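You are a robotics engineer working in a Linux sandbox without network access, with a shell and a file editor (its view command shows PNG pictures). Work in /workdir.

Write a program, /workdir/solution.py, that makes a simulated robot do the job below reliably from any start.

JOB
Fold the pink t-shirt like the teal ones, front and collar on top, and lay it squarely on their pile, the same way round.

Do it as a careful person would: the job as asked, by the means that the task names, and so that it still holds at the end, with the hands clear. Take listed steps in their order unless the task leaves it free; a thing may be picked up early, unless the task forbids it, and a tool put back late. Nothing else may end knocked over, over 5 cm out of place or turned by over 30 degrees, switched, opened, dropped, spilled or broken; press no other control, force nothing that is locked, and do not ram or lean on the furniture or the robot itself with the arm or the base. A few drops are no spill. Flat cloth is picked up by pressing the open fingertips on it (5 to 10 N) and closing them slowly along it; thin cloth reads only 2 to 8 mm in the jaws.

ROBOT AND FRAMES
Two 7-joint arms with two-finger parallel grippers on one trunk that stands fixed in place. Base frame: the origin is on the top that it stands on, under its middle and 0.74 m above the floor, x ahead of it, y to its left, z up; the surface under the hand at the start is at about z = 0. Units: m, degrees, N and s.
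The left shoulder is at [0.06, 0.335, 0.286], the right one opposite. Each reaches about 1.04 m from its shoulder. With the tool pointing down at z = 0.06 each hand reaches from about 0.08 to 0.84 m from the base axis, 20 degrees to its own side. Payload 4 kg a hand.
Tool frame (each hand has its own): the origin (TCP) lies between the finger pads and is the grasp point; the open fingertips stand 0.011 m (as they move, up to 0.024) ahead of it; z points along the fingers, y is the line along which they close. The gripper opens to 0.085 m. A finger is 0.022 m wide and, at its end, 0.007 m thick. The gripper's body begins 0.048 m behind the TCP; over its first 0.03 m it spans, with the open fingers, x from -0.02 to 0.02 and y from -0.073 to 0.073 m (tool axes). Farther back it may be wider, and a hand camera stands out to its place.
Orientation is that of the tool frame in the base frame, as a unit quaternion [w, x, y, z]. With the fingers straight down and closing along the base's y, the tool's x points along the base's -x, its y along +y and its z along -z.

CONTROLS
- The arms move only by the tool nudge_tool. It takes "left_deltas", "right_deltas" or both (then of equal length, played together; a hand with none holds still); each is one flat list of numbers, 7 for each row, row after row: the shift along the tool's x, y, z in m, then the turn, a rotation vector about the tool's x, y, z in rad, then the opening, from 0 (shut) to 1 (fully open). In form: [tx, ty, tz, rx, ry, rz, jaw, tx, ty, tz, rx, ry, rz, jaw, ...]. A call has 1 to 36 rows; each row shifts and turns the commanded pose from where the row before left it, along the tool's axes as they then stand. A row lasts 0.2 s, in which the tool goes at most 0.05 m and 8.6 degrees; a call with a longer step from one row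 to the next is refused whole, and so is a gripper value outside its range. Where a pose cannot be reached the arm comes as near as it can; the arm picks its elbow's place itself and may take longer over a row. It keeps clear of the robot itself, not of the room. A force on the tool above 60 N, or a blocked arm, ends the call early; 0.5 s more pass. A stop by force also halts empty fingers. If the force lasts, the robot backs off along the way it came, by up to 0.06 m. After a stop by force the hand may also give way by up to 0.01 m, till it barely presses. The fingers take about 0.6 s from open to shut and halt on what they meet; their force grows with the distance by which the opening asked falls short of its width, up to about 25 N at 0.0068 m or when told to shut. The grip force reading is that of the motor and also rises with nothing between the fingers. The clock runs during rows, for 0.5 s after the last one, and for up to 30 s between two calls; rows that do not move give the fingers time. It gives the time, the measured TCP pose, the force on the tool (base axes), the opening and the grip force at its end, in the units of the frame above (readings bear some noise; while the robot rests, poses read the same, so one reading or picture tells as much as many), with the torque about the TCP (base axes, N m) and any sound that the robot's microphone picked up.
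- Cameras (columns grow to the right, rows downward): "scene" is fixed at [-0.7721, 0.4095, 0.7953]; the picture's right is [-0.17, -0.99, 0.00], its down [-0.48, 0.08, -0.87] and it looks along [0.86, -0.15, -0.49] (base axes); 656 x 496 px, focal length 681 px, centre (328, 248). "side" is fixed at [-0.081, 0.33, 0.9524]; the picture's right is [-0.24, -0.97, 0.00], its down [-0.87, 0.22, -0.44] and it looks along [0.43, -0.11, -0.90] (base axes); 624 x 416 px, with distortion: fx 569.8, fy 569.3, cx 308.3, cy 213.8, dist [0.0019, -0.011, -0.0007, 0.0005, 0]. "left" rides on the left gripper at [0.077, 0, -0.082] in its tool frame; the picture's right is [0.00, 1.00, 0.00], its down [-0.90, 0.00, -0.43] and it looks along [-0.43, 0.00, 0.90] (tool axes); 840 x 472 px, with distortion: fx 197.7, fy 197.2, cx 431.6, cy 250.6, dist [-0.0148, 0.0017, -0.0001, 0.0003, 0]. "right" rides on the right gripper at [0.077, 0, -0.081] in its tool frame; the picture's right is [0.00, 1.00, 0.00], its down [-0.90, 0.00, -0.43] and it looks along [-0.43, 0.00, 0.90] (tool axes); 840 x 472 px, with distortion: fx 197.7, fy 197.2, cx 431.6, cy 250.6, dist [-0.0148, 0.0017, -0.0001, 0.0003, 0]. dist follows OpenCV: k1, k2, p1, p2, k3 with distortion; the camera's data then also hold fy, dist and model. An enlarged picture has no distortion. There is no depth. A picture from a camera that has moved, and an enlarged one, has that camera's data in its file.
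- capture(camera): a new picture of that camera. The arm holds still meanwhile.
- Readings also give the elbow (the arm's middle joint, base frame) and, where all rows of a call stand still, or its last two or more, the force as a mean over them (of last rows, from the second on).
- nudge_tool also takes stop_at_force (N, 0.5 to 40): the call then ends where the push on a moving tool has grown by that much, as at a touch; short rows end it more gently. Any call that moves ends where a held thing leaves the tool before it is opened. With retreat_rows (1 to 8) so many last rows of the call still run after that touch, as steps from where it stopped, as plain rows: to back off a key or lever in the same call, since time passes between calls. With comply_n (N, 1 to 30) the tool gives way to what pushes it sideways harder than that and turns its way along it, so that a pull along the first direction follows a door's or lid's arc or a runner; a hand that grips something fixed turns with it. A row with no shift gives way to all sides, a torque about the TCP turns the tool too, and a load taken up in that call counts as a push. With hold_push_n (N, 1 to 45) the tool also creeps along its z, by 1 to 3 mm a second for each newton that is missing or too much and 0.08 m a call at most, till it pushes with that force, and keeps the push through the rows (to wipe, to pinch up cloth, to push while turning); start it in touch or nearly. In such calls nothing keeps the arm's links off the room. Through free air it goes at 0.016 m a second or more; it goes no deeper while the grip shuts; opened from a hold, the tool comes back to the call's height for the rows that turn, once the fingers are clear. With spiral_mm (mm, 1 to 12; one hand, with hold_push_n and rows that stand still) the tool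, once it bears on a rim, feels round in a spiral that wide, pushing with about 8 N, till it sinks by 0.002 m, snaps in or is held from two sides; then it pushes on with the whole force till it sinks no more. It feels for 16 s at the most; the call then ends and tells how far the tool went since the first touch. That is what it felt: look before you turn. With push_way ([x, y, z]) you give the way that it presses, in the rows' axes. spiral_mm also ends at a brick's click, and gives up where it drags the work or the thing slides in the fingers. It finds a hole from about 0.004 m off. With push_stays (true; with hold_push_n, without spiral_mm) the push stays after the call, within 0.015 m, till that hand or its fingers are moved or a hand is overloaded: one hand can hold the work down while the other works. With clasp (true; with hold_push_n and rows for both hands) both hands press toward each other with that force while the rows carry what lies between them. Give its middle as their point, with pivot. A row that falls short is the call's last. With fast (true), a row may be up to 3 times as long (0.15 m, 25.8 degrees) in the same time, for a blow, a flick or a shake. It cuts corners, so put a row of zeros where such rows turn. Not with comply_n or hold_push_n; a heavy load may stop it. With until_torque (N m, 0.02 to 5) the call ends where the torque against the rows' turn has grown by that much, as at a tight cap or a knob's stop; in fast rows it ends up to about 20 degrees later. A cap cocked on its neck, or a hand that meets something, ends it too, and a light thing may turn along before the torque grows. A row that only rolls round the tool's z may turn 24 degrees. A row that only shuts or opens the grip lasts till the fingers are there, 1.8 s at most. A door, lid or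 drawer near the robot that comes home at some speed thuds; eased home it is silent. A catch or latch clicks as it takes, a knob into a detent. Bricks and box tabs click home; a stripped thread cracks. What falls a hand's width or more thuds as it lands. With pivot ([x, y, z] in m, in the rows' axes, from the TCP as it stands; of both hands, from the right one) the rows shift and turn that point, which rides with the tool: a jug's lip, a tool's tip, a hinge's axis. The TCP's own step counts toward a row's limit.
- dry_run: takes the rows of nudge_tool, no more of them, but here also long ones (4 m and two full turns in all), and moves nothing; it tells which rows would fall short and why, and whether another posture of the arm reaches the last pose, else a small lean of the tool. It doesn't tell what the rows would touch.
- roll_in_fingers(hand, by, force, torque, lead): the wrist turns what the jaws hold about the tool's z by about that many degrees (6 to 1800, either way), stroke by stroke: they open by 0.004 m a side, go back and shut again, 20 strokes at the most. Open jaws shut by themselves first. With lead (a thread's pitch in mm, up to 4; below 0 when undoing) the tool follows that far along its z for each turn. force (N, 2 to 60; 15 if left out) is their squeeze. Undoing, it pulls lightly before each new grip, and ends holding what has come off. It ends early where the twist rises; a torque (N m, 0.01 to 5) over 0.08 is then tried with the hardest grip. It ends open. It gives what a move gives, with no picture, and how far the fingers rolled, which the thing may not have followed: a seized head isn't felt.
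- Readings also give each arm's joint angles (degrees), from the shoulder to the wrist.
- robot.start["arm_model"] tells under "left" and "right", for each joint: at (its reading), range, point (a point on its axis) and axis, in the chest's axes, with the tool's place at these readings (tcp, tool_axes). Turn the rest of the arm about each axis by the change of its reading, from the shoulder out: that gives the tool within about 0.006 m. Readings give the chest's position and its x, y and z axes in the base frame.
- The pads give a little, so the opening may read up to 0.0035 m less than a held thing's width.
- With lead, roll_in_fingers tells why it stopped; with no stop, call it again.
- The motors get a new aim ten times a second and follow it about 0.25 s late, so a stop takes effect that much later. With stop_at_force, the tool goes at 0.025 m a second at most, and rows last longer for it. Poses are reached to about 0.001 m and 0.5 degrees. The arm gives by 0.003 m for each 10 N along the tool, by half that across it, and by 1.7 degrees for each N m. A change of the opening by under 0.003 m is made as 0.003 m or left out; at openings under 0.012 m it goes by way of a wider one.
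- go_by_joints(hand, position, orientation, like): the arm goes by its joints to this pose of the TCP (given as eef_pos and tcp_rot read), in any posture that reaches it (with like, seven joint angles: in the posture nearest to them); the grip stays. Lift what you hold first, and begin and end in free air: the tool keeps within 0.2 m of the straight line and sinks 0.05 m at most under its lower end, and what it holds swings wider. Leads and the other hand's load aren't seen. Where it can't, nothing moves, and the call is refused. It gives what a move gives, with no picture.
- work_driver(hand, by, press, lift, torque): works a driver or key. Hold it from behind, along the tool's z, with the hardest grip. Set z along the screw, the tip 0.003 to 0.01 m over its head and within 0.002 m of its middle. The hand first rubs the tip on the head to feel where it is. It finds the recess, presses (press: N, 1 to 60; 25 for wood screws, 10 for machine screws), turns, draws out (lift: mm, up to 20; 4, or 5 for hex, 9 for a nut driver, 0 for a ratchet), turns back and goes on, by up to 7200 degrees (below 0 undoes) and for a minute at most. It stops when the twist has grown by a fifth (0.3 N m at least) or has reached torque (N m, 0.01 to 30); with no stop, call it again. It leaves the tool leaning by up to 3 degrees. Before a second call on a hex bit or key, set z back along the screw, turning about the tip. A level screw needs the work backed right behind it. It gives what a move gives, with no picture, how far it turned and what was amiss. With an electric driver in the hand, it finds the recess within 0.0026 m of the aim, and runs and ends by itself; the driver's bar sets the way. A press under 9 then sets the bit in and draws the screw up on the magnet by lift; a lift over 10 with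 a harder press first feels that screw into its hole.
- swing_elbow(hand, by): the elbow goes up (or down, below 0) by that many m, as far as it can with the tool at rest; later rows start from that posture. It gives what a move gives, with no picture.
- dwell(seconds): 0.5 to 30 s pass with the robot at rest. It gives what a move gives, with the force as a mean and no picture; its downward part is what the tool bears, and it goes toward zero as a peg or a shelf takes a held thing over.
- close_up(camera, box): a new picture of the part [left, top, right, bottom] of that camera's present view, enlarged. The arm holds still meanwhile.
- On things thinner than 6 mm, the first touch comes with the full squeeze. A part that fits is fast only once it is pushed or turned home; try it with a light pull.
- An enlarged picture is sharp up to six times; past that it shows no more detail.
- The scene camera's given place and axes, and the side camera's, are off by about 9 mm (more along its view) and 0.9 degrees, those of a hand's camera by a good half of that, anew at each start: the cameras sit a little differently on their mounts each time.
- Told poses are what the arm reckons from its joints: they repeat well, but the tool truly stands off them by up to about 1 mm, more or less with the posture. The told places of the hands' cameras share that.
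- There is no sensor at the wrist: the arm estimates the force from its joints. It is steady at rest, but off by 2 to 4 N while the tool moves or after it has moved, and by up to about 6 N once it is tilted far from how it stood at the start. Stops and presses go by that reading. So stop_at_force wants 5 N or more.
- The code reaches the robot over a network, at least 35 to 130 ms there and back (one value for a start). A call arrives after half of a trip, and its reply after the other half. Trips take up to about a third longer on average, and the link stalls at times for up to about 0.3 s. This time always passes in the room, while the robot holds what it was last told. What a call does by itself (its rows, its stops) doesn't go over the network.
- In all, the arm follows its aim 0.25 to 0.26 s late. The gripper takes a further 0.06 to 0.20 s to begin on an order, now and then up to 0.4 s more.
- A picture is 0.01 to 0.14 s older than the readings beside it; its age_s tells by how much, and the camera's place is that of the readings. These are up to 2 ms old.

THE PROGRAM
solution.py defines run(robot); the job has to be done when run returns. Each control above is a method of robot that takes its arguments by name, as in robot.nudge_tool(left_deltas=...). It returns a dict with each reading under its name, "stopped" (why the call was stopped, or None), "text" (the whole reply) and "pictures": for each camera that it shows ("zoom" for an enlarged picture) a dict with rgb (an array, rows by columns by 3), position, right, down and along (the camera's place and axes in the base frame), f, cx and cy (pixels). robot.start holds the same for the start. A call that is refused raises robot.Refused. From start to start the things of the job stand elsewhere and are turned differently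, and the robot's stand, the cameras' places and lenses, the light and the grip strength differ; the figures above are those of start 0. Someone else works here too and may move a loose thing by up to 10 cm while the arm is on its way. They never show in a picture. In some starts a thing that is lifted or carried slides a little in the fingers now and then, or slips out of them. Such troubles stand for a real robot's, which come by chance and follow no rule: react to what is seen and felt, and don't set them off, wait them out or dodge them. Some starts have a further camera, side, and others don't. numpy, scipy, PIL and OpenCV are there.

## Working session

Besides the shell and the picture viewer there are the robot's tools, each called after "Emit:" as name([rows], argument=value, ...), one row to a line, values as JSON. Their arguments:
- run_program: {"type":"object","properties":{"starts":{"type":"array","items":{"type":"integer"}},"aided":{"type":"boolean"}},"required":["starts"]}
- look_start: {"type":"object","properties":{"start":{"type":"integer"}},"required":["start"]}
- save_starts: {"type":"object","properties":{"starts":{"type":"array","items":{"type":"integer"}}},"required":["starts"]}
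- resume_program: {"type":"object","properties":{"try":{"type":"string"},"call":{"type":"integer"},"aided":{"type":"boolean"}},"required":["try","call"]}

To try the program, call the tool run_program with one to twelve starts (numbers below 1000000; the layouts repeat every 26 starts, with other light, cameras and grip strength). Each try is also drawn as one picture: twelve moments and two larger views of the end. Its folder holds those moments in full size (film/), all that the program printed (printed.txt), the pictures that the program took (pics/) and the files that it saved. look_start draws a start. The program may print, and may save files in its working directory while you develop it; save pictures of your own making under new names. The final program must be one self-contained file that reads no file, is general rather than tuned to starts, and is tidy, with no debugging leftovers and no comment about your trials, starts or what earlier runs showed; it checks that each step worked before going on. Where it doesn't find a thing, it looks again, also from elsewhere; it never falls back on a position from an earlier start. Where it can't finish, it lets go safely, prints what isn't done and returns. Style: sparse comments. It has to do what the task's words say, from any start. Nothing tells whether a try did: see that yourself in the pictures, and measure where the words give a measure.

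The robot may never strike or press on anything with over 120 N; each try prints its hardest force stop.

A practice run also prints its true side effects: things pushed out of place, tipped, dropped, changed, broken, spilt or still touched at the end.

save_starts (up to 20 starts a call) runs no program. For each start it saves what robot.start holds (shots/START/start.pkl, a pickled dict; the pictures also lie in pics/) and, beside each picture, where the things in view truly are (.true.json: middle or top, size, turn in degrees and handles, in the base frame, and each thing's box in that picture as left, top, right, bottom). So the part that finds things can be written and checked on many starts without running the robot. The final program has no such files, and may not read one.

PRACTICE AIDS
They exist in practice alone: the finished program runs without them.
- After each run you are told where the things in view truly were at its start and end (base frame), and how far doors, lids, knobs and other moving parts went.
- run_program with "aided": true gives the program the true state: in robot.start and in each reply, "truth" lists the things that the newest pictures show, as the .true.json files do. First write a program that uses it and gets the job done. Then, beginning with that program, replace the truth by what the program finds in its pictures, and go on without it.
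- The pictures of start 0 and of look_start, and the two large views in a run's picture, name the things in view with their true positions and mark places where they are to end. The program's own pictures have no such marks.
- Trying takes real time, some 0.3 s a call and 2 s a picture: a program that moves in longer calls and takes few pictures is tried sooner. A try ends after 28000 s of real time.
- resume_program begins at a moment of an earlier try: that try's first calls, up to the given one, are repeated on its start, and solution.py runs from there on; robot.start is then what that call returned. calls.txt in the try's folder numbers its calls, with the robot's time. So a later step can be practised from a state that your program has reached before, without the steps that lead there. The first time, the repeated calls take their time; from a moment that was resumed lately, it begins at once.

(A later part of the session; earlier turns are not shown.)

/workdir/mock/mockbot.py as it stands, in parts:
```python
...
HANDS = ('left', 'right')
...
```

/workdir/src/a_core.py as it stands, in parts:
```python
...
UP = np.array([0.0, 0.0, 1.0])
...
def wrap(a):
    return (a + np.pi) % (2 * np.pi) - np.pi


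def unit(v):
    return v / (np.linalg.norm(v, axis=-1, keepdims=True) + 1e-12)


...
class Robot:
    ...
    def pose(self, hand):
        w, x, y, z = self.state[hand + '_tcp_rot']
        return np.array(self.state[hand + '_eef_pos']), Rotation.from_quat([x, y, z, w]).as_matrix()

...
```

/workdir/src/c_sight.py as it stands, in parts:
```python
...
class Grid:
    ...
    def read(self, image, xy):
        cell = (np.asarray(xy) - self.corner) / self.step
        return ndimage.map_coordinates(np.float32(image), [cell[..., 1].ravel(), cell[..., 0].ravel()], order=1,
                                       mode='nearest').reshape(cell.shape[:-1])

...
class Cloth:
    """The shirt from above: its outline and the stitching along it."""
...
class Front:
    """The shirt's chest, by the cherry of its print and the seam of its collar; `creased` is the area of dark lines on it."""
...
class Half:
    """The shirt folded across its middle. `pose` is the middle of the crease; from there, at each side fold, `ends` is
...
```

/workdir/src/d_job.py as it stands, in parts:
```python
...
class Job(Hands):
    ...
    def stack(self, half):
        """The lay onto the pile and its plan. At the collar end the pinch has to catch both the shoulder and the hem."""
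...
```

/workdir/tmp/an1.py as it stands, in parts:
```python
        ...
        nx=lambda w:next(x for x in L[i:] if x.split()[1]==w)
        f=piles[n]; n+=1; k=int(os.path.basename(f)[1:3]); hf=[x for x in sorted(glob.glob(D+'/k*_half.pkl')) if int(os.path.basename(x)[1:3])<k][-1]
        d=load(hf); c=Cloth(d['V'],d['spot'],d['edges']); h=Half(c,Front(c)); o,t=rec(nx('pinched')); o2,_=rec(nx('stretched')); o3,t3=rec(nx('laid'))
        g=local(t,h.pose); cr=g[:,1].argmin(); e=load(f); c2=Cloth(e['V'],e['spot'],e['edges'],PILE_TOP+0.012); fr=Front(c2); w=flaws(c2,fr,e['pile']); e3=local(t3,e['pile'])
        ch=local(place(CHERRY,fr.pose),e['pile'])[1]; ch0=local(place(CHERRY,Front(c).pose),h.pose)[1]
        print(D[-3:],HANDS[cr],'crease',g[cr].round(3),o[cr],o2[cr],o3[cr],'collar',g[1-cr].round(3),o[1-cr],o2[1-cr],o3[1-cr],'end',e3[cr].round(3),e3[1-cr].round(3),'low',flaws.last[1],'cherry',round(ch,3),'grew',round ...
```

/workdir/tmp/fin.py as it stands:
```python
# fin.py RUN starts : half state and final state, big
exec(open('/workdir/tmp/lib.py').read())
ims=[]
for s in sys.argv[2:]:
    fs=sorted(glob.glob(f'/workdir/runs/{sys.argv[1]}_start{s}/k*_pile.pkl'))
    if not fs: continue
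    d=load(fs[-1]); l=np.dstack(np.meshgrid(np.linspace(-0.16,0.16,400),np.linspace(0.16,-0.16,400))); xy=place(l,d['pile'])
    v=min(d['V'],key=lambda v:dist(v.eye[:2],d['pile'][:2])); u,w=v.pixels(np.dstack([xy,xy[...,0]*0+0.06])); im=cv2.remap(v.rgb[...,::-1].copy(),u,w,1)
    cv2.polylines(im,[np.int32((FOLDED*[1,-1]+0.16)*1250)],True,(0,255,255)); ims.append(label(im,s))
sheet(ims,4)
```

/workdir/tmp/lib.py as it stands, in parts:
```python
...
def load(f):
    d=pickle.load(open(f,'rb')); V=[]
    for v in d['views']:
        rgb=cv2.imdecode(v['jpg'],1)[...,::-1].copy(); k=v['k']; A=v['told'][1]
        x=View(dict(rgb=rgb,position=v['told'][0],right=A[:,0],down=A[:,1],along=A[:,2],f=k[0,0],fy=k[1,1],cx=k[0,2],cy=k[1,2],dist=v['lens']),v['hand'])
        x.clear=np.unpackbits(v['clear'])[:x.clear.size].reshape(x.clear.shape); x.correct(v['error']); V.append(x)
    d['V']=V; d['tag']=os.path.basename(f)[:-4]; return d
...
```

View /workdir/tmp/m.jpg

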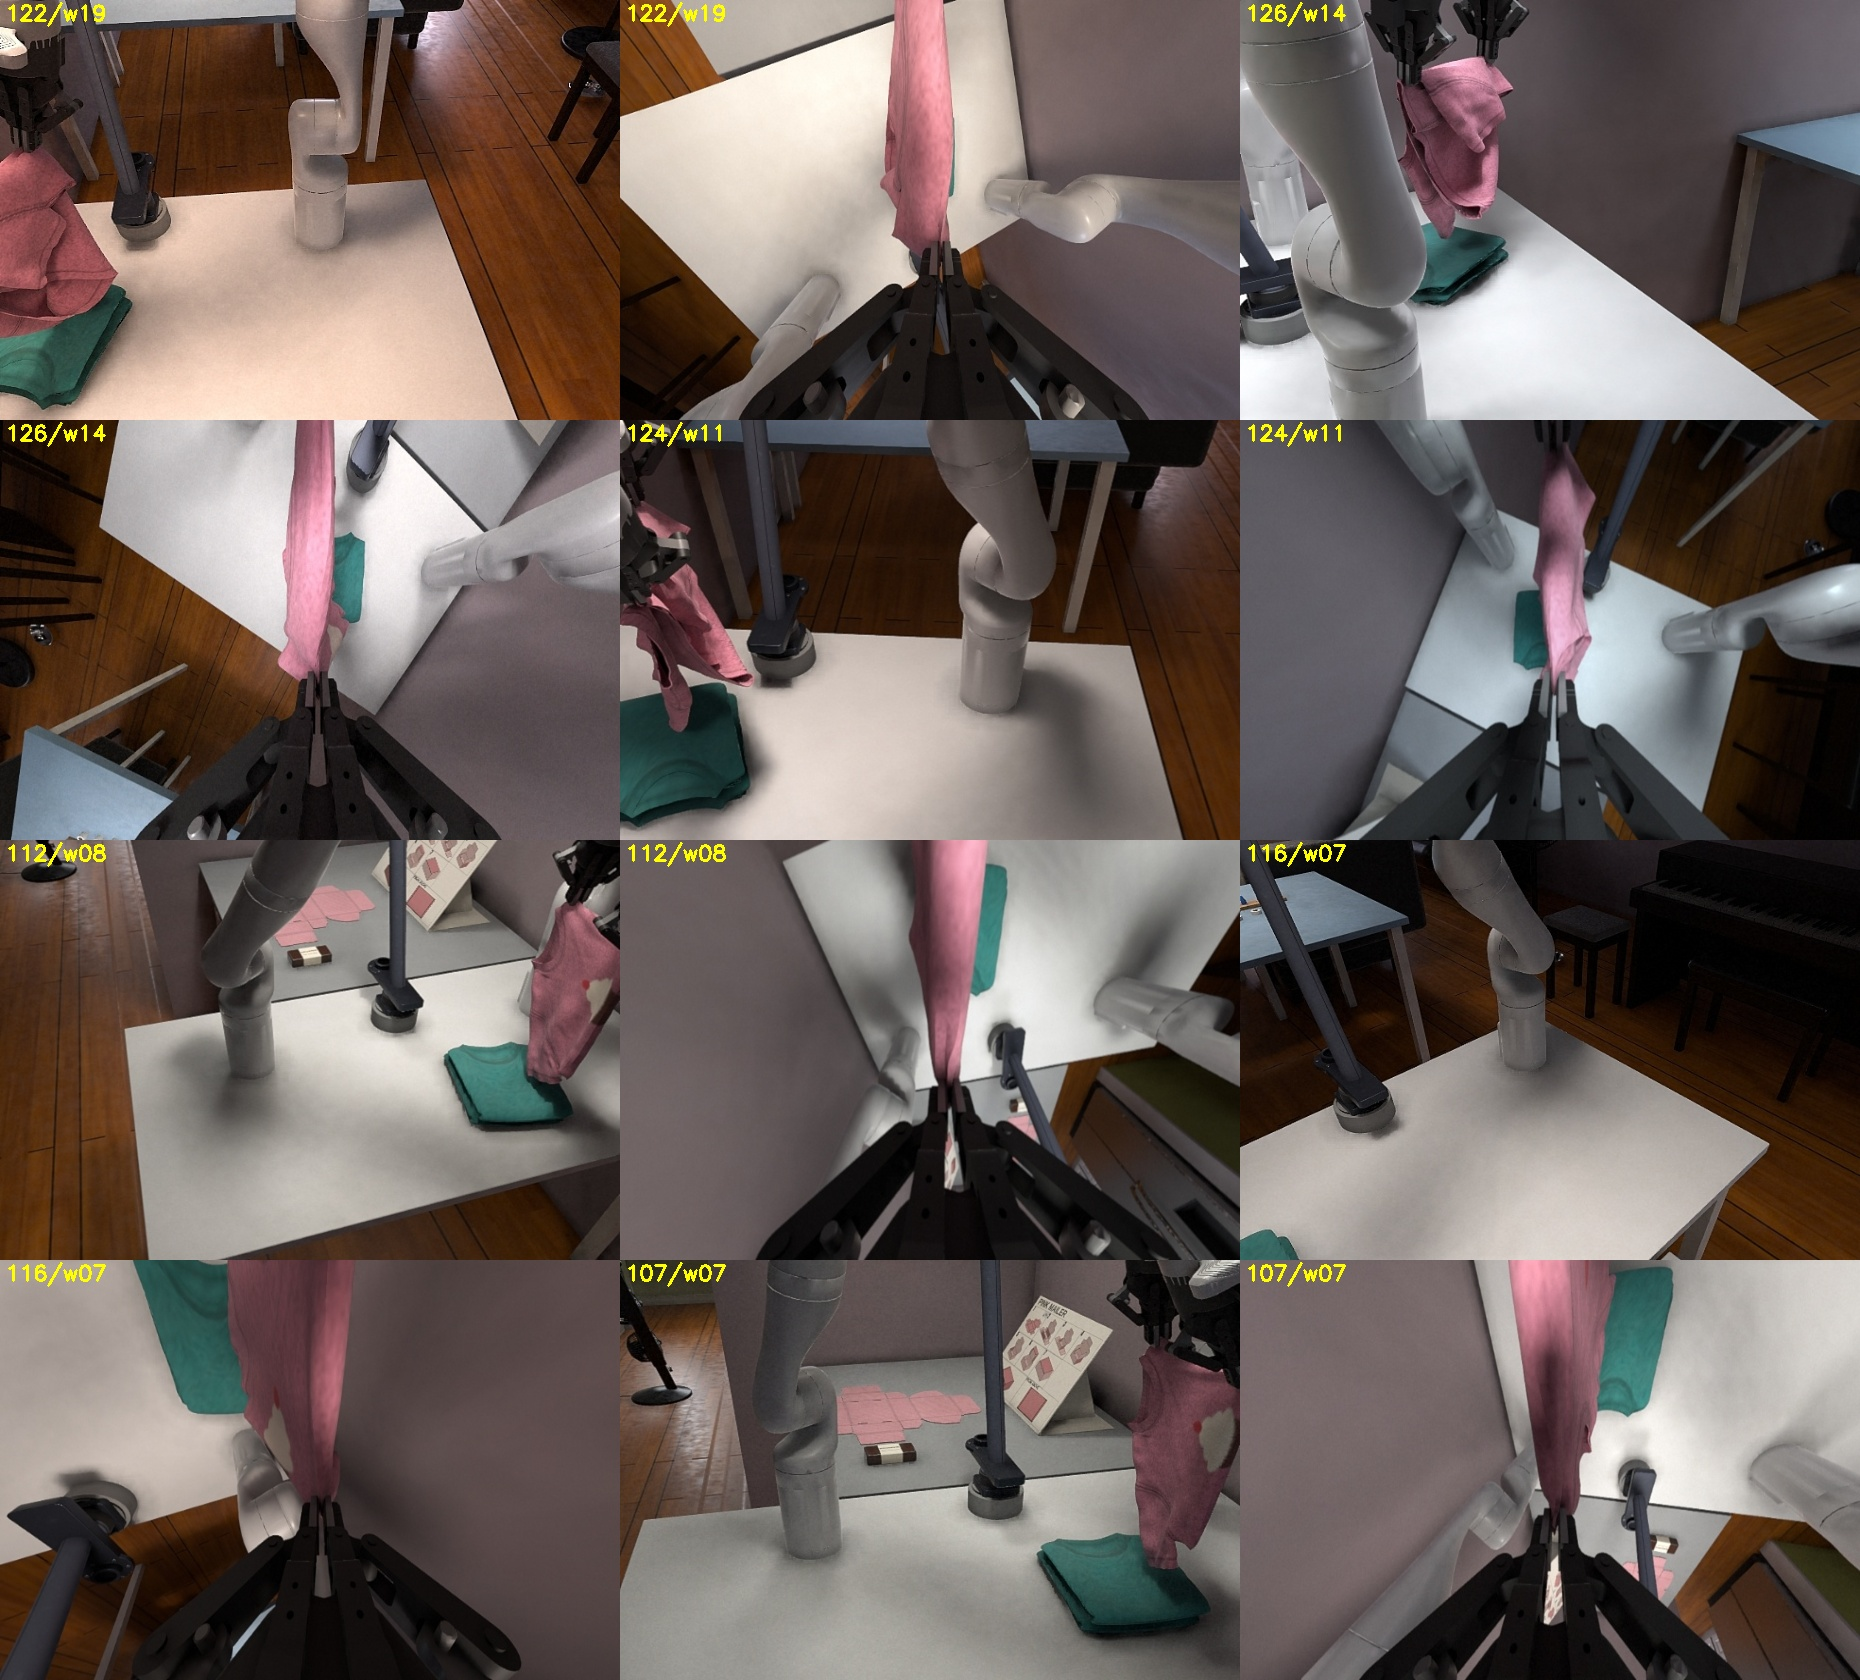

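```bash
cd /workdir; cat mock/mockbot.py; ls shots | tr '\n' ' '; cat > tmp/an2.py <<'E'
exec(open('/workdir/tmp/lib.py').read())
np.set_printoptions(suppress=True,linewidth=200)
class L: start=pickle.load(open('/workdir/shots/0/start.pkl','rb'))
for D in sorted(glob.glob(f'/workdir/runs/{sys.argv[1]}_start*')):
    for f in sorted(glob.glob(D+'/k*_pile.pkl')):
        k=int(os.path.basename(f)[1:3]); hf=[x for x in sorted(glob.glob(D+'/k*_half.pkl')) if int(os.path.basename(x)[1:3])<k][-1]
        d=load(hf); c=Cloth(d['V'],d['spot'],d['edges']); h=Half(c,Front(c)); e=load(f)
        j=Job(L); j.P=dict(sweep=0.008, land=-0.02, xr=-0.19, hr=0.15); j.edges,j.pile=d['edges'],e['pile']; j.planner.walls=[max(d['edges'],key=lambda x:e['pile'][:2]@x[0]-x[1]+ (abs(x[0]@unit(e['pile'][:2]-h.pose[:2]))<0.6)*-9)]
        lay,plan=j.stack(h); print(D[-3:],k,round(plan.cost,1),round(plan.worst,1),'lift',len(plan.lift))
        for hand in HANDS:
            out=[]
            for n,p in enumerate(plan.poses[hand]):
                st=(plan.lift+plan.down)[n]; line=unit(st['left'].p-st['right'].p)*(1 if hand=='left' else -1); z=p['r'][:,2]
                out.append('%4d/%3d/%3d'%(np.degrees(np.arcsin(z@line)),np.degrees(np.arcsin(z@np.cross(UP,line))),np.degrees(wrap(2*p['twist'])/2)))
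            print('   ',hand[0],*out)
E
python3 tmp/an2.py 015
```

```text
"""Kinematic stand-in for the robot: checks arguments and follows with DLS IK."""
import pickle, sys, numpy as np
from scipy.spatial.transform import Rotation as Rot
exec(open('/workdir/kin.py').read().replace('class Arm', 'class KArm'))
HANDS = ('left', 'right')
class Refused(Exception): pass
class Mock:
    Refused = Refused
    def __init__(s, n):
        s.start = pickle.load(open(f'/workdir/shots/{n}/start.pkl', 'rb'))
        s.arm = {h: KArm(s.start['arm_model'][h], np.array(s.start['chest position'])) for h in HANDS}
        s.q = {h: np.radians(s.start[h + '_joint angles']) for h in HANDS}
        s.open = {h: 0.085 for h in HANDS}; s.t = 0; s.calls = []
    def reading(s, stopped=None):
        d = dict(t=s.t, stopped=stopped, text='', pictures={})
        for h in HANDS:
            p, R, P, A = s.arm[h].fk(s.q[h]); x, y, z, w = Rot.from_matrix(R).as_quat()
            d.update({h + '_eef_pos': p.tolist(), h + '_tcp_rot': [w, x, y, z], h + '_contact_force': [0, 0, 0.], h + '_opening': s.open[h],
                      h + '_gripper_force': 0., h + '_joint angles': np.degrees(s.q[h]).round(1).tolist(), h + '_elbow': P[3].tolist(), h + '_wrist_torque': [0, 0, 0.]})
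        return d
    def moved(s, jaws, opts): return None
    def nudge_tool(s, left_deltas=None, right_deltas=None, **o):
        rows = {h: np.array(d, float).reshape(-1, 7) for h, d in zip(HANDS, (left_deltas, right_deltas)) if d is not None}
        assert len({len(r) for r in rows.values()}) == 1
        k = 3 if o.get('fast') else 1
        for r in rows.values():
            if not 1 <= len(r) <= 36 or not np.isfinite(r).all(): raise Refused('rows')
            if np.linalg.norm(r[:, :3], axis=1).max() > 0.05 * k or np.degrees(np.linalg.norm(r[:, 3:6], axis=1).max()) > 8.6 * k: raise Refused('step')
            if r[:, 6].min() < 0 or r[:, 6].max() > 1: raise Refused('jaw')
        cmd = {h: s.arm[h].fk(s.q[h])[:2] for h in rows}
        stop = None
        for i in range(len(next(iter(rows.values())))):
            for h, r in rows.items():
                p, R = cmd[h]; p, R = p + R @ r[i, :3], R @ Rot.from_rotvec(r[i, 3:6]).as_matrix(); cmd[h] = p, R
                q, e = s.arm[h].ik(p, Rot.from_matrix(R), s.q[h])
                lim = s.arm[h].lim
                if e > 2e-3 or (q < lim[:, 0]).any() or (q > lim[:, 1]).any(): print('MOCK: short', h, round(e, 4), np.degrees(q).round())
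                s.q[h] = q
            s.t += 0.2
            stop = s.moved({h: r[i, 6] for h, r in rows.items()}, o)
            for h, r in rows.items():
                if not hasattr(s, 'cloth'): s.open[h] = r[i, 6] * 0.085
            if stop: break
        s.t += 0.6; s.calls.append(('nudge', i + 1))
        return s.reading(stop)
    def go_by_joints(s, hand, position, orientation, like=None):
        w, x, y, z = orientation
        q, e = s.arm[hand].ik(np.array(position), Rot.from_quat([x, y, z, w]), np.radians(like))
        if e > 2e-3: raise Refused('ik')
        s.t += 1 + np.abs(q - s.q[hand]).max() * 2.5; s.q[hand] = q; s.calls.append(('joints', hand))
        return s.reading()
    def dwell(s, seconds): s.t += seconds; return s.reading()
    def capture(s, camera):
        d = s.reading(); d['pictures'] = {camera: s.start['pictures'][camera]}; return d
    def close_up(s, camera, box):
        assert box[2] > box[0] and box[3] > box[1]
        d = s.reading(); d['pictures'] = {'zoom': s.start['pictures'][camera]}; return d
0 1 10 11 12 13 14 15 16 17 18 19 2 20 21 22 23 24 25 26 27 3 4 5 52 6 7 8 9 104 11 9.6 0.1 lift 4
    l   -9/  0/  0   -9/  0/  0    0/  0/  0   -9/-14/  0   -9/-14/  0  -19/  0/  0  -19/  0/  0  -19/  0/  0  -19/  0/  0  -19/  0/  0
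    r    9/  0/  0    9/-14/  0    9/-14/  0   19/  0/  0   19/  0/  0   19/  0/  0   19/  0/  0   19/  0/  0   19/  0/  0   19/  0/  0
107 8 7.9 0.2 lift 4
    l    0/  0/  0    0/ 14/  0    0/  0/  0    9/-14/  0    9/-14/  0    0/-14/  0    0/-14/  0    0/-14/  0    0/-14/  0    0/-14/  0
    r   -9/  0/  0    0/  0/  0    0/ 14/  0    0/ 29/  0    0/ 29/  0   -9/ 14/  0   -9/ 14/  0   -9/ 14/  0   -9/ 14/  0   -9/ 14/  0
110 8 7.1 0.1 lift 5
    l    0/  0/  0   -9/  0/  0   -9/ 14/  0    9/ 14/  0   28/ 14/  0   28/ 14/  0   19/  0/  0    9/  0/  0    9/  0/  0    9/  0/  0    9/-14/  0
    r    0/  0/  0    0/  0/  0    0/  0/  0   -9/  0/  0  -19/ 14/  0  -19/ 14/  0  -19/  0/  0   -9/  0/  0   -9/  0/  0   -9/  0/  0   -9/  0/  0
112 9 9.7 3.4 lift 5
    l   -9/  0/  0   -9/-14/  0   -9/  0/  0    0/  0/  0    9/  0/  0    9/  0/  0    9/  0/  0    9/  0/  0    9/  0/  0    9/  0/  0    9/-14/  0
    r    9/  0/  0    0/  0/  0    0/  0/  0   -9/  0/  0   -9/ 14/  0   -9/ 14/  0   -9/  0/  0   -9/  0/  0   -9/  0/  0   -9/  0/  0   -9/  0/  0
116 8 9.5 0.6 lift 4
    l   19/  0/  0    9/  0/  0    0/ 14/  0    8/ 29/  0    8/ 29/  0    9/ 14/  0    9/ 14/  0    9/ 14/  0   19/ 14/  0   19/ 14/  0
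    r  -19/  0/  0  -19/  0/  0   -9/  0/  0    0/  0/  0    0/  0/  0   -9/  0/  0   -9/  0/  0   -9/  0/  0  -19/  0/  0  -19/  0/  0
117 8 7.7 0.1 lift 5
    l    0/  0/  0   -9/  0/  0   -9/ 14/  0    0/ 14/  0    9/ 14/  0    9/ 14/  0    9/ 14/  0    9/ 14/  0    9/ 14/  0    9/ 14/  0    9/ 14/  0
    r    0/  0/  0   -9/  0/  0   -9/  0/  0   -9/ 14/  0    8/ 29/  0    8/ 29/  0    0/ 14/  0    0/ 14/  0    0/ 14/  0    0/ 14/  0    0/ 14/  0
119 8 5.2 0.0 lift 5
    l    0/  0/  0    0/-14/  0    0/  0/  0    9/  0/  0    9/-14/  0    9/-14/  0    9/-14/  0    9/  0/  0    9/  0/  0    9/  0/  0    9/  0/  0
    r    0/  0/  0    0/  0/  0    0/  0/  0   -9/  0/  0   -9/ 14/  0   -9/ 14/  0   -9/  0/  0   -9/  0/  0   -9/  0/  0   -9/  0/  0   -9/  0/  0
122 8 5.4 0.0 lift 4
    l    9/  0/  0    9/  0/  0    0/  0/  0    0/ 14/  0    0/ 14/  0    0/ 14/  0    0/ 14/  0    0/ 14/  0    0/  0/  0    0/  0/  0
    r   -9/  0/  0   -9/ 14/  0   -9/ 14/  0    0/ 14/  0    0/ 14/  0    0/  0/  0    0/  0/  0    0/  0/  0    0/  0/  0    0/  0/  0
122 20 7.3 0.3 lift 5
    l  -19/  0/  0   -9/  0/  0    0/  0/  0   -9/  0/  0   -9/ 14/  0   -9/ 14/  0   -9/ 14/  0   -9/ 14/  0   -9/ 14/  0   -9/  0/  0   -9/  0/  0
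    r    0/  0/  0   -9/-14/  0  -19/  0/  0   -9/ 14/  0    0/ 14/  0    0/ 14/  0   -9/  0/  0   -9/  0/  0   -9/  0/  0   -9/  0/  0   -9/  0/  0
124 12 8.9 0.7 lift 6
    l    9/  0/  0    9/ 14/  0    0/ 14/  0   -9/ 14/  0  -19/ 14/  0  -19/  0/  0  -19/  0/  0  -19/  0/  0  -19/  0/  0  -19/  0/  0  -19/  0/  0  -19/  0/  0
    r  -19/  0/  0  -19/ 14/  0  -19/  0/  0   -9/  0/  0    0/  0/  0    0/  0/  0    0/  0/  0    9/ 14/  0    9/ 14/  0    0/ 14/  0    0/ 14/  0    0/ 14/  0
125 8 6.5 0.0 lift 4
    l    0/  0/  0   -9/  0/  0    0/-14/  0    9/  0/  0    9/  0/  0    0/ 14/  0    0/ 14/  0    0/  0/  0    0/  0/  0    0/  0/  0
    r    0/  0/  0    0/  0/  0   -9/  0/  0   -9/-14/  0   -9/-14/  0    0/-29/  0    0/-29/  0    0/-29/  0    0/-14/  0    0/-14/  0
126 15 7.7 0.7 lift 5
    l    0/  0/  0   -9/ 14/  0  -19/ 14/  0  -19/  0/  0   -9/  0/  0   -9/  0/  0   -9/ 14/  0   -9/ 14/  0   -9/ 14/  0   -9/ 14/  0   -9/ 14/  0
    r  -19/  0/  0   -9/  0/  0    0/  0/  0   -9/  0/  0   -9/-14/  0   -9/-14/  0   -9/  0/  0   -9/  0/  0   -9/  0/  0   -9/  0/  0   -9/  0/  0
129 8 13.8 0.6 lift 4
    l    0/  0/  0   -9/  0/  0   -9/-14/  0    0/-44/  0    0/-44/  0   -9/-14/  0   -9/-14/  0   -9/-14/  0  -17/-29/  0  -13/-44/  0
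    r    0/  0/  0    0/  0/  0    0/  0/  0    9/  0/  0    9/  0/  0   19/-14/  0   19/-14/  0   19/-14/  0   28/-14/  0   29/  0/  0
```

```bash
cd /workdir; ls runs | cut -d_ -f1 | uniq -c | tr '\n' ' '; echo; for r in 014; do for d in runs/${r}_start*; do echo == $d; grep -E "halved|pile plan|pinched|stretched" $d/log.txt | tail -4 | cut -c1-250; done; done; cat tmp/hf.py
```

```text
      1 003       3 004      12 005      12 006       1 007       1 008      12 009       1 010      12 011       1 012      12 013      12 014      12 015 
== runs/014_start0
[165|1549] halved True [0.28, 0.02, 7.066] {1: np.float64(0.20647643281798955), -1: np.float64(0.21190751455212503)} 0.055 | o [85.3, 85.3] tip [[0.283, 0.227, 0.399], [0.282, -0.028, 0.398]] F [[0, -1, 0], [0, -2, -2]] q3 [-0.1, -8.9] None
[171|1559] pile plan 4.683 0.057 0.387 [0.278, -0.211, -1.119] [[0.484, 0.096], [0.355, -0.032]] 0.182 | o [85.3, 85.3] tip [[0.186, -0.02, 0.238], [0.266, -0.185, 0.318]] F [[0, 0, 0], [2, -1, 0]] q3 [-3.1, 3.1] None
[184|1639] pinched | o [3.6, 4.3] tip [[0.48, 0.092, 0.007], [0.353, -0.034, 0.007]] F [[-2, 1, 7], [2, -1, 7]] q3 [-0.4, 2.3] None
[188|1713] stretched 0.188 | o [3.6, 4.1] tip [[0.354, -0.151, 0.381], [0.184, -0.233, 0.383]] F [[-1, 0, 0], [4, 0, -3]] q3 [-10.7, 6.6] None
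== runs/014_start1
[128|1377] halved True [0.21, -0.307, 7.338] {1: np.float64(0.2100637388474378), -1: np.float64(0.2086892234886016)} 0.059 | o [85.3, 84.8] tip [[0.184, -0.08, 0.398], [0.262, -0.337, 0.398]] F [[0, -2, 1], [0, -2, -1]] q3 [-4.6, 1.0] None
[138|1396] pile plan 11.397 1.308 1.018 [0.293, 0.365, 1.572] [[0.388, -0.176], [0.296, -0.338]] 0.186 | o [85.3, 84.8] tip [[0.232, 0.336, 0.315], [0.314, 0.172, 0.24]] F [[0, -1, 0], [0, -3, 0]] q3 [0.5, -1.6] None
[161|1537] pinched | o [6.8, 6.5] tip [[0.385, -0.182, 0.007], [0.295, -0.342, 0.008]] F [[-2, 0, 8], [-1, 0, 5]] q3 [-3.6, 7.3] None
[167|1743] stretched 0.191 | o [4.4, 4.7] tip [[0.196, 0.343, 0.382], [0.387, 0.347, 0.377]] F [[3, -3, 0], [-1, -2, -1]] q3 [28.7, -22.2] None
== runs/014_start10
[131|1317] halved True [0.205, -0.292, 7.064] {1: np.float64(0.20789880805977384), -1: np.float64(0.21116631987577844)} 0.059 | o [85.1, 84.8] tip [[0.222, -0.095, 0.398], [0.3, -0.35, 0.398]] F [[-1, -1, 0], [3, 0, 0]] q3 [1.3, -4.3] None
[140|1333] pile plan 15.383 1.561 1.846 [0.211, 0.059, 4.766] [[0.158, -0.212], [0.294, -0.078]] 0.187 | o [85.1, 84.8] tip [[0.302, 0.173, 0.319], [0.144, 0.004, 0.24]] F [[-1, -1, 0], [1, 0, 0]] q3 [11.2, -11.8] None
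[155|1451] pinched | o [4.8, 3.6] tip [[0.277, -0.098, 0.012], [0.146, -0.223, 0.011]] F [[1, -1, 7], [0, -2, 8]] q3 [-6.4, 3.4] None
[162|1535] stretched 0.193 | o [2.8, 2.5] tip [[0.112, 0.092, 0.38], [0.304, 0.104, 0.382]] F [[3, -1, 1], [-2, 1, -1]] q3 [9.6, 7.9] None
== runs/014_start11
[128|1284] halved True [0.127, -0.024, 6.795] {1: np.float64(0.20861972142127783), -1: np.float64(0.20788004420412276)} 0.059 | o [85.1, 85.1] tip [[0.156, 0.148, 0.398], [0.157, -0.106, 0.398]] F [[0, 0, -1], [-1, 0, -1]] q3 [-0.4, 2.8] None
[137|1302] pile plan 5.708 0.014 0.212 [0.369, 0.288, 3.491] [[0.097, 0.062], [0.257, 0.152]] 0.184 | o [85.1, 85.1] tip [[0.373, 0.348, 0.319], [0.455, 0.182, 0.239]] F [[-2, -1, -1], [-1, 1, -1]] q3 [39.2, -0.9] None
[153|1459] pinched | o [6.4, 6.1] tip [[0.252, 0.149, 0.007], [0.092, 0.06, 0.008]] F [[0, -1, 7], [1, 0, 7]] q3 [-4.9, 4.4] None
[157|1529] stretched 0.186 | o [4.8, 4.5] tip [[0.357, 0.382, 0.377], [0.42, 0.207, 0.375]] F [[-1, -2, -1], [0, 1, 0]] q3 [20.0, -9.2] None
== runs/014_start12
[188|1809] halved True [0.185, 0.149, 5.744] {1: np.float64(0.2261532099571442), -1: np.float64(0.22224529545687594)} 0.044 | o [85.1, 85.1] tip [[0.213, 0.138, 0.398], [0.296, -0.028, 0.458]] F [[0, 0, 0], [0, 0, -2]] q3 [-6.1, 1.4] None
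[196|1826] pile plan 7.043 1.161 0.014 [0.261, -0.378, 4.679] [[0.326, -0.04], [0.153, 0.064]] 0.202 | o [85.1, 85.1] tip [[0.282, -0.178, 0.319], [0.199, -0.343, 0.32]] F [[0, -1, 0], [0, 0, 0]] q3 [-1.1, 0.4] None
[210|1915] pinched | o [5.9, 2.3] tip [[0.148, 0.066, 0.008], [0.322, -0.036, 0.005]] F [[-2, 0, 8], [0, -1, 7]] q3 [-1.3, -2.5] None
[216|1964] stretched 0.208 | o [3.2, 2.3] tip [[0.159, -0.344, 0.381], [0.367, -0.351, 0.384]] F [[0, -2, 0], [0, -1, -2]] q3 [4.4, 16.1] None
== runs/014_start16
[135|1411] halved True [0.279, -0.31, 7.601] {1: np.float64(0.21678095923640284), -1: np.float64(0.2099744209944003)} 0.054 | o [85.1, 84.8] tip [[0.247, -0.091, 0.398], [0.245, -0.346, 0.397]] F [[0, 0, -2], [1, 0, 0]] q3 [-4.8, 5.3] None
[144|1425] pile plan 6.95 1.368 0.08 [0.29, 0.219, 1.585] [[0.418, -0.134], [0.369, -0.321]] 0.193 | o [85.1, 84.8] tip [[0.232, 0.187, 0.397], [0.31, 0.02, 0.239]] F [[-2, 0, -1], [0, 1, 1]] q3 [0.3, -1.3] None
[165|1560] pinched | o [6.8, 7.6] tip [[0.418, -0.136, 0.005], [0.369, -0.321, 0.006]] F [[-1, 0, 7], [0, 2, 7]] q3 [-2.3, 1.5] None
[171|1736] stretched 0.195 | o [3.2, 3.6] tip [[0.192, 0.196, 0.382], [0.387, 0.197, 0.386]] F [[0, -1, -2], [1, 3, -1]] q3 [11.2, -24.8] None
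== runs/014_start2
[149|1502] halved True [0.275, 0.19, 4.983] {1: np.float64(0.2165358928310718), -1: np.float64(0.21781515133459162)} 0.052 | o [85.3, 85.3] tip [[0.242, 0.138, 0.398], [0.324, -0.026, 0.46]] F [[-1, 2, 0], [2, 0, -1]] q3 [1.1, -9.8] None
[157|1518] pile plan 8.718 1.699 0.023 [0.278, 0.273, 4.631] [[0.365, 0.203], [0.417, 0.016]] 0.194 | o [85.3, 85.3] tip [[0.383, 0.383, 0.318], [0.3, 0.217, 0.238]] F [[-1, 1, 0], [1, 0, -1]] q3 [4.2, -2.4] None
[170|1639] pinched | o [7.6, 3.2] tip [[0.366, 0.203, 0.006], [0.418, 0.017, 0.005]] F [[0, 2, 7], [0, 1, 6]] q3 [-4.3, 3.6] None
[176|1729] stretched 0.199 | o [2.7, 2.7] tip [[0.381, 0.284, 0.381], [0.182, 0.301, 0.38]] F [[0, 0, -1], [0, 2, -1]] q3 [-14.8, 14.4] None
== runs/014_start3
[266|2379] halved True [0.5, -0.345, 3.141] {1: np.float64(0.21630993541651172), -1: np.float64(0.21847985290148808)} 0.06 | o [85.3, 85.3] tip [[0.336, -0.214, 0.398], [0.496, -0.381, 0.397]] F [[-1, 0, 0], [0, -2, 2]] q3 [-1.3, 3.1] None
[273|2397] pile plan 7.621 2.436 0.142 [0.285, 0.169, 1.532] [[0.296, -0.255], [0.492, -0.255]] 0.192 | o [85.3, 85.3] tip [[0.376, 0.22, 0.319], [0.218, 0.056, 0.316]] F [[-1, 0, 0], [-1, 0, 0]] q3 [9.8, -2.1] None
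[287|2457] pinched | o [3.6, 2.8] tip [[0.297, -0.258, 0.004], [0.488, -0.255, 0.007]] F [[-1, 1, 6], [-1, 0, 8]] q3 [0.7, 5.1] None
[292|2508] stretched 0.198 | o [3.2, 2.8] tip [[0.187, 0.154, 0.381], [0.385, 0.146, 0.382]] F [[-2, 0, -1], [-1, -1, 2]] q3 [-1.2, -2.7] None
== runs/014_start4
[137|1640] halved True [0.473, -0.078, 9.148] {1: np.float64(0.21233921857306215), -1: np.float64(0.20881465857090636)} 0.058 | o [84.9, 85.2] tip [[0.398, 0.067, 0.398], [0.4, -0.184, 0.399]] F [[3, 1, -1], [-3, 1, -1]] q3 [-10.0, 11.8] None
[142|1650] pile plan 7.431 0.411 0.265 [0.359, 0.424, 1.128] [[0.308, 0.062], [0.49, 0.011]] 0.188 | o [84.9, 85.2] tip [[0.27, 0.396, 0.399], [0.35, 0.231, 0.239]] F [[-1, 0, 0], [-3, -1, 1]] q3 [1.3, -0.7] None
[158|1733] pinched | o [6.3, 4.5] tip [[0.304, 0.063, 0.008], [0.484, 0.013, 0.006]] F [[1, 2, 7], [-2, -1, 7]] q3 [-1.3, 0.0] None
[163|1853] stretched 0.191 | o [6.0, 3.6] tip [[0.256, 0.43, 0.38], [0.429, 0.349, 0.379]] F [[2, 1, -1], [-5, 0, -1]] q3 [36.9, 9.0] None
== runs/014_start5
[132|1450] halved True [0.472, -0.084, 9.155] {1: np.float64(0.2147251908954062), -1: np.float64(0.21295761903414925)} 0.05 | o [84.8, 85.2] tip [[0.399, 0.068, 0.398], [0.399, -0.184, 0.397]] F [[0, -2, 0], [0, -1, 0]] q3 [-0.4, -9.1] None
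[140|1468] pile plan 9.44 1.529 0.101 [0.274, 0.256, 4.682] [[0.44, -0.169], [0.258, -0.119]] 0.189 | o [84.8, 85.2] tip [[0.215, 0.374, 0.398], [0.294, 0.208, 0.24]] F [[-1, -1, 0], [0, -1, 0]] q3 [1.4, -2.3] None
[163|1603] pinched | o [2.9, 5.3] tip [[0.254, -0.117, 0.006], [0.436, -0.167, 0.008]] F [[-1, 1, 7], [0, 0, 7]] q3 [-0.8, -0.6] None
[170|1671] stretched 0.193 | o [2.9, 2.4] tip [[0.177, 0.258, 0.383], [0.371, 0.252, 0.381]] F [[-1, -2, 0], [-2, -1, -1]] q3 [21.7, -9.7] None
== runs/014_start7
[140|1354] halved True [0.478, 0.072, 3.396] {1: np.float64(0.21290007684365886), -1: np.float64(0.20781927675888515)} 0.06 | o [85.2, 85.2] tip [[0.4, 0.164, 0.399], [0.397, -0.088, 0.398]] F [[0, -3, -1], [2, -1, -1]] q3 [-6.2, 8.6] None
[146|1367] pile plan 7.639 1.238 0.649 [0.294, 0.332, 4.826] [[0.492, -0.017], [0.314, -0.064]] 0.184 | o [85.2, 85.2] tip [[0.227, 0.44, 0.398], [0.305, 0.274, 0.241]] F [[-1, 0, 0], [0, 0, 0]] q3 [1.8, 2.1] None
[163|1516] pinched | o [2.4, 6.8] tip [[0.488, -0.02, 0.006], [0.31, -0.064, 0.008]] F [[-2, 0, 8], [2, 0, 7]] q3 [-9.1, -0.9] None
[169|1583] stretched 0.19 | o [2.4, 4.4] tip [[0.387, 0.362, 0.383], [0.198, 0.343, 0.381]] F [[-2, -4, 1], [3, -1, -1]] q3 [6.6, -3.5] None
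== runs/014_start9
[133|1249] halved True [0.248, -0.346, 7.307] {1: np.float64(0.2140660381329373), -1: np.float64(0.21380867679036958)} 0.055 | o [84.9, 85.1] tip [[0.326, -0.14, 0.457], [0.241, -0.307, 0.398]] F [[-1, -2, 1], [1, 0, 0]] q3 [-3.1, 0.4] None
[139|1262] pile plan 6.117 0.112 0.344 [0.269, 0.152, 1.167] [[0.43, -0.221], [0.331, -0.383]] 0.19 | o [84.9, 85.1] tip [[0.339, 0.126, 0.319], [0.182, -0.039, 0.318]] F [[0, -2, 0], [2, 0, 0]] q3 [-4.7, -3.2] None
[157|1420] pinched | o [6.0, 6.0] tip [[0.43, -0.222, 0.005], [0.331, -0.383, 0.006]] F [[-1, -1, 7], [0, 0, 7]] q3 [-6.6, 0.4] None
[163|1523] stretched 0.195 | o [5.5, 3.7] tip [[0.172, 0.172, 0.384], [0.352, 0.098, 0.383]] F [[1, -3, 0], [0, 0, 0]] q3 [10.1, -24.1] None
# hf.py RUN starts: half state in its own frame
exec(open('/workdir/tmp/lib.py').read())
import re
ims=[]
for s in sys.argv[2:]:
  log=open(f'/workdir/runs/{sys.argv[1]}_start{s}/log.txt').read()
  fs=sorted(glob.glob(f'/workdir/runs/{sys.argv[1]}_start{s}/k*_half.pkl'))
  pose=np.array(eval(re.findall(r'halved True (\[.*?\])',log)[-1]))
  grips=np.array(eval(re.findall(r'pinched .*?tip (\[\[.*?\]\])',log)[-1]))[:,:2]
  d=load(fs[-1]); W,H=560,330
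  l=np.dstack(np.meshgrid(np.linspace(-0.238,0.238,W),np.linspace(0.26,-0.02,H))); xy=place(l,pose)
  v=min(d['V'],key=lambda v:dist(v.eye[:2],place([0,0.15],pose))); u,w=v.pixels(np.dstack([xy,xy[...,0]*0+0.008])); im=cv2.remap(v.rgb[...,::-1].copy(),u,w,1)
  im=np.uint8(np.clip(im*(170/np.median(im[100:200,200:360,2])),0,255))
  for g in local(grips,pose):
      p=((g*[1,-1]+[0.238,0.26])*W/0.476).astype(int); cv2.rectangle(im,tuple(p-[20,13]),tuple(p+[20,13]),(0,255,0),1)
  ims.append(label(im,s))
sheet(ims,3)
```

```bash
cd /workdir; sed -i "s/c=Cloth(d\['V'\],d\['spot'\],d\['edges'\]); h=Half(c,Front(c)); o,t/c=Cloth(d['V'],d['spot'],d['edges']); h=Half(c,Front(c))\n        if not h.found: print(D,'nohalf'); continue\n        o,t/; s/        ch=local(place(CHERRY,fr.pose)/        if not fr.found: print(D,'nofront'); continue\n        ch=local(place(CHERRY,fr.pose)/; s/'turn',round/'sh',round(h.shoulders[np.sign(g[0,0])],3),'hem',round(h.ends[np.sign(g[0,0])],3),'turn',round/; s/        f=piles\[n\]/        if n>=len(piles): continue\n        f=piles[n]/" tmp/an1.py; python3 tmp/an1.py 014 2>&1 | cut -c1-220;  python3 tmp/an1.py 013 2>&1 | cut -c1-220; python3 tmp/fin.py 014 0 1 2 3 4 5 7 9 10 11 12 16
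```

```text
rt0 right crease [0.088 0.013] 4.3 4.1 4.1 collar [0.09  0.192] 3.6 3.6 3.6 end [ 0.073 -0.097] [0.071 0.094] low -0.12 cherry -0.044 grew 0.011 sh 0.195 hem 0.206 turn -19
rt1 right crease [0.09 0.01] 6.5 4.7 4.7 collar [0.093 0.193] 6.8 4.4 4.4 end [ 0.073 -0.094] [0.074 0.097] low -0.106 cherry -0.031 grew 0.004 sh 0.201 hem 0.209 turn 119
t10 right crease [-0.09   0.006] 3.6 2.5 2.5 collar [-0.087  0.187] 4.8 2.8 2.8 end [-0.071 -0.097] [-0.074  0.097] low -0.108 cherry -0.029 grew 0.009 sh 0.199 hem 0.211 turn 138
t11 right crease [-0.088  0.011] 6.1 4.5 4.5 collar [-0.088  0.194] 6.4 4.8 4.8 end [-0.068 -0.093] [-0.067  0.094] low -0.106 cherry -0.034 grew 0.001 sh 0.197 hem 0.209 turn 81
/workdir/runs/014_start12 nofront
t16 right crease [0.087 0.012] 7.6 3.6 3.2 collar [0.088 0.203] 6.8 3.2 3.2 end [ 0.075 -0.095] [0.073 0.099] low -0.108 cherry -0.045 grew 0.001 sh 0.189 hem 0.218 turn 105
/workdir/runs/014_start2 nofront
rt3 right crease [0.093 0.012] 2.8 2.8 2.4 collar [0.089 0.203] 3.6 3.2 3.2 end [ 0.074 -0.1  ] [0.074 0.099] low -0.172 cherry -0.02 grew 0.068 sh 0.216 hem 0.22 turn -2
rt4 right crease [0.086 0.014] 4.5 3.6 3.6 collar [0.086 0.201] 6.3 6.0 6.0 end [ 0.073 -0.097] [0.072 0.096] low -0.111 cherry -0.037 grew 0.007 sh 0.192 hem 0.213 turn -10
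rt5 right crease [-0.089  0.012] 5.3 2.4 2.4 collar [-0.089  0.201] 2.9 2.9 2.9 end [-0.071 -0.098] [-0.072  0.096] low -0.113 cherry -0.055 grew 0.002 sh 0.186 hem 0.215 turn 14
rt7 left crease [-0.093  0.013] 2.4 2.4 2.4 collar [-0.091  0.197] 6.8 4.4 4.4 end [-0.071 -0.096] [-0.073  0.094] low -0.122 cherry -0.026 grew 0.019 sh 0.209 hem 0.212 turn -8
rt9 right crease [0.091 0.013] 6.0 3.7 3.2 collar [0.091 0.202] 6.0 5.5 5.3 end [ 0.075 -0.098] [0.076 0.099] low -0.116 cherry -0.048 grew 0.005 sh 0.194 hem 0.216 turn 98
Traceback (most recent call last):
  File "/workdir/tmp/an1.py", line 12, in <module>
    f=piles[n]; n+=1; k=int(os.path.basename(f)[1:3]); hf=[x for x in sorted(glob.glob(D+'/k*_half.pkl')) if int(os.path.basename(x)[1:3])<k][-1]
                                                          ~~~~~~~~~~~~~~~~~~~~~~~~~~~~~~~~~~~~~~~~~~~~~~~~~~~~~~~~~~~~~~~~~~~~~~~~~~~~~~~~~~~^^^^
IndexError: list index out of range
```

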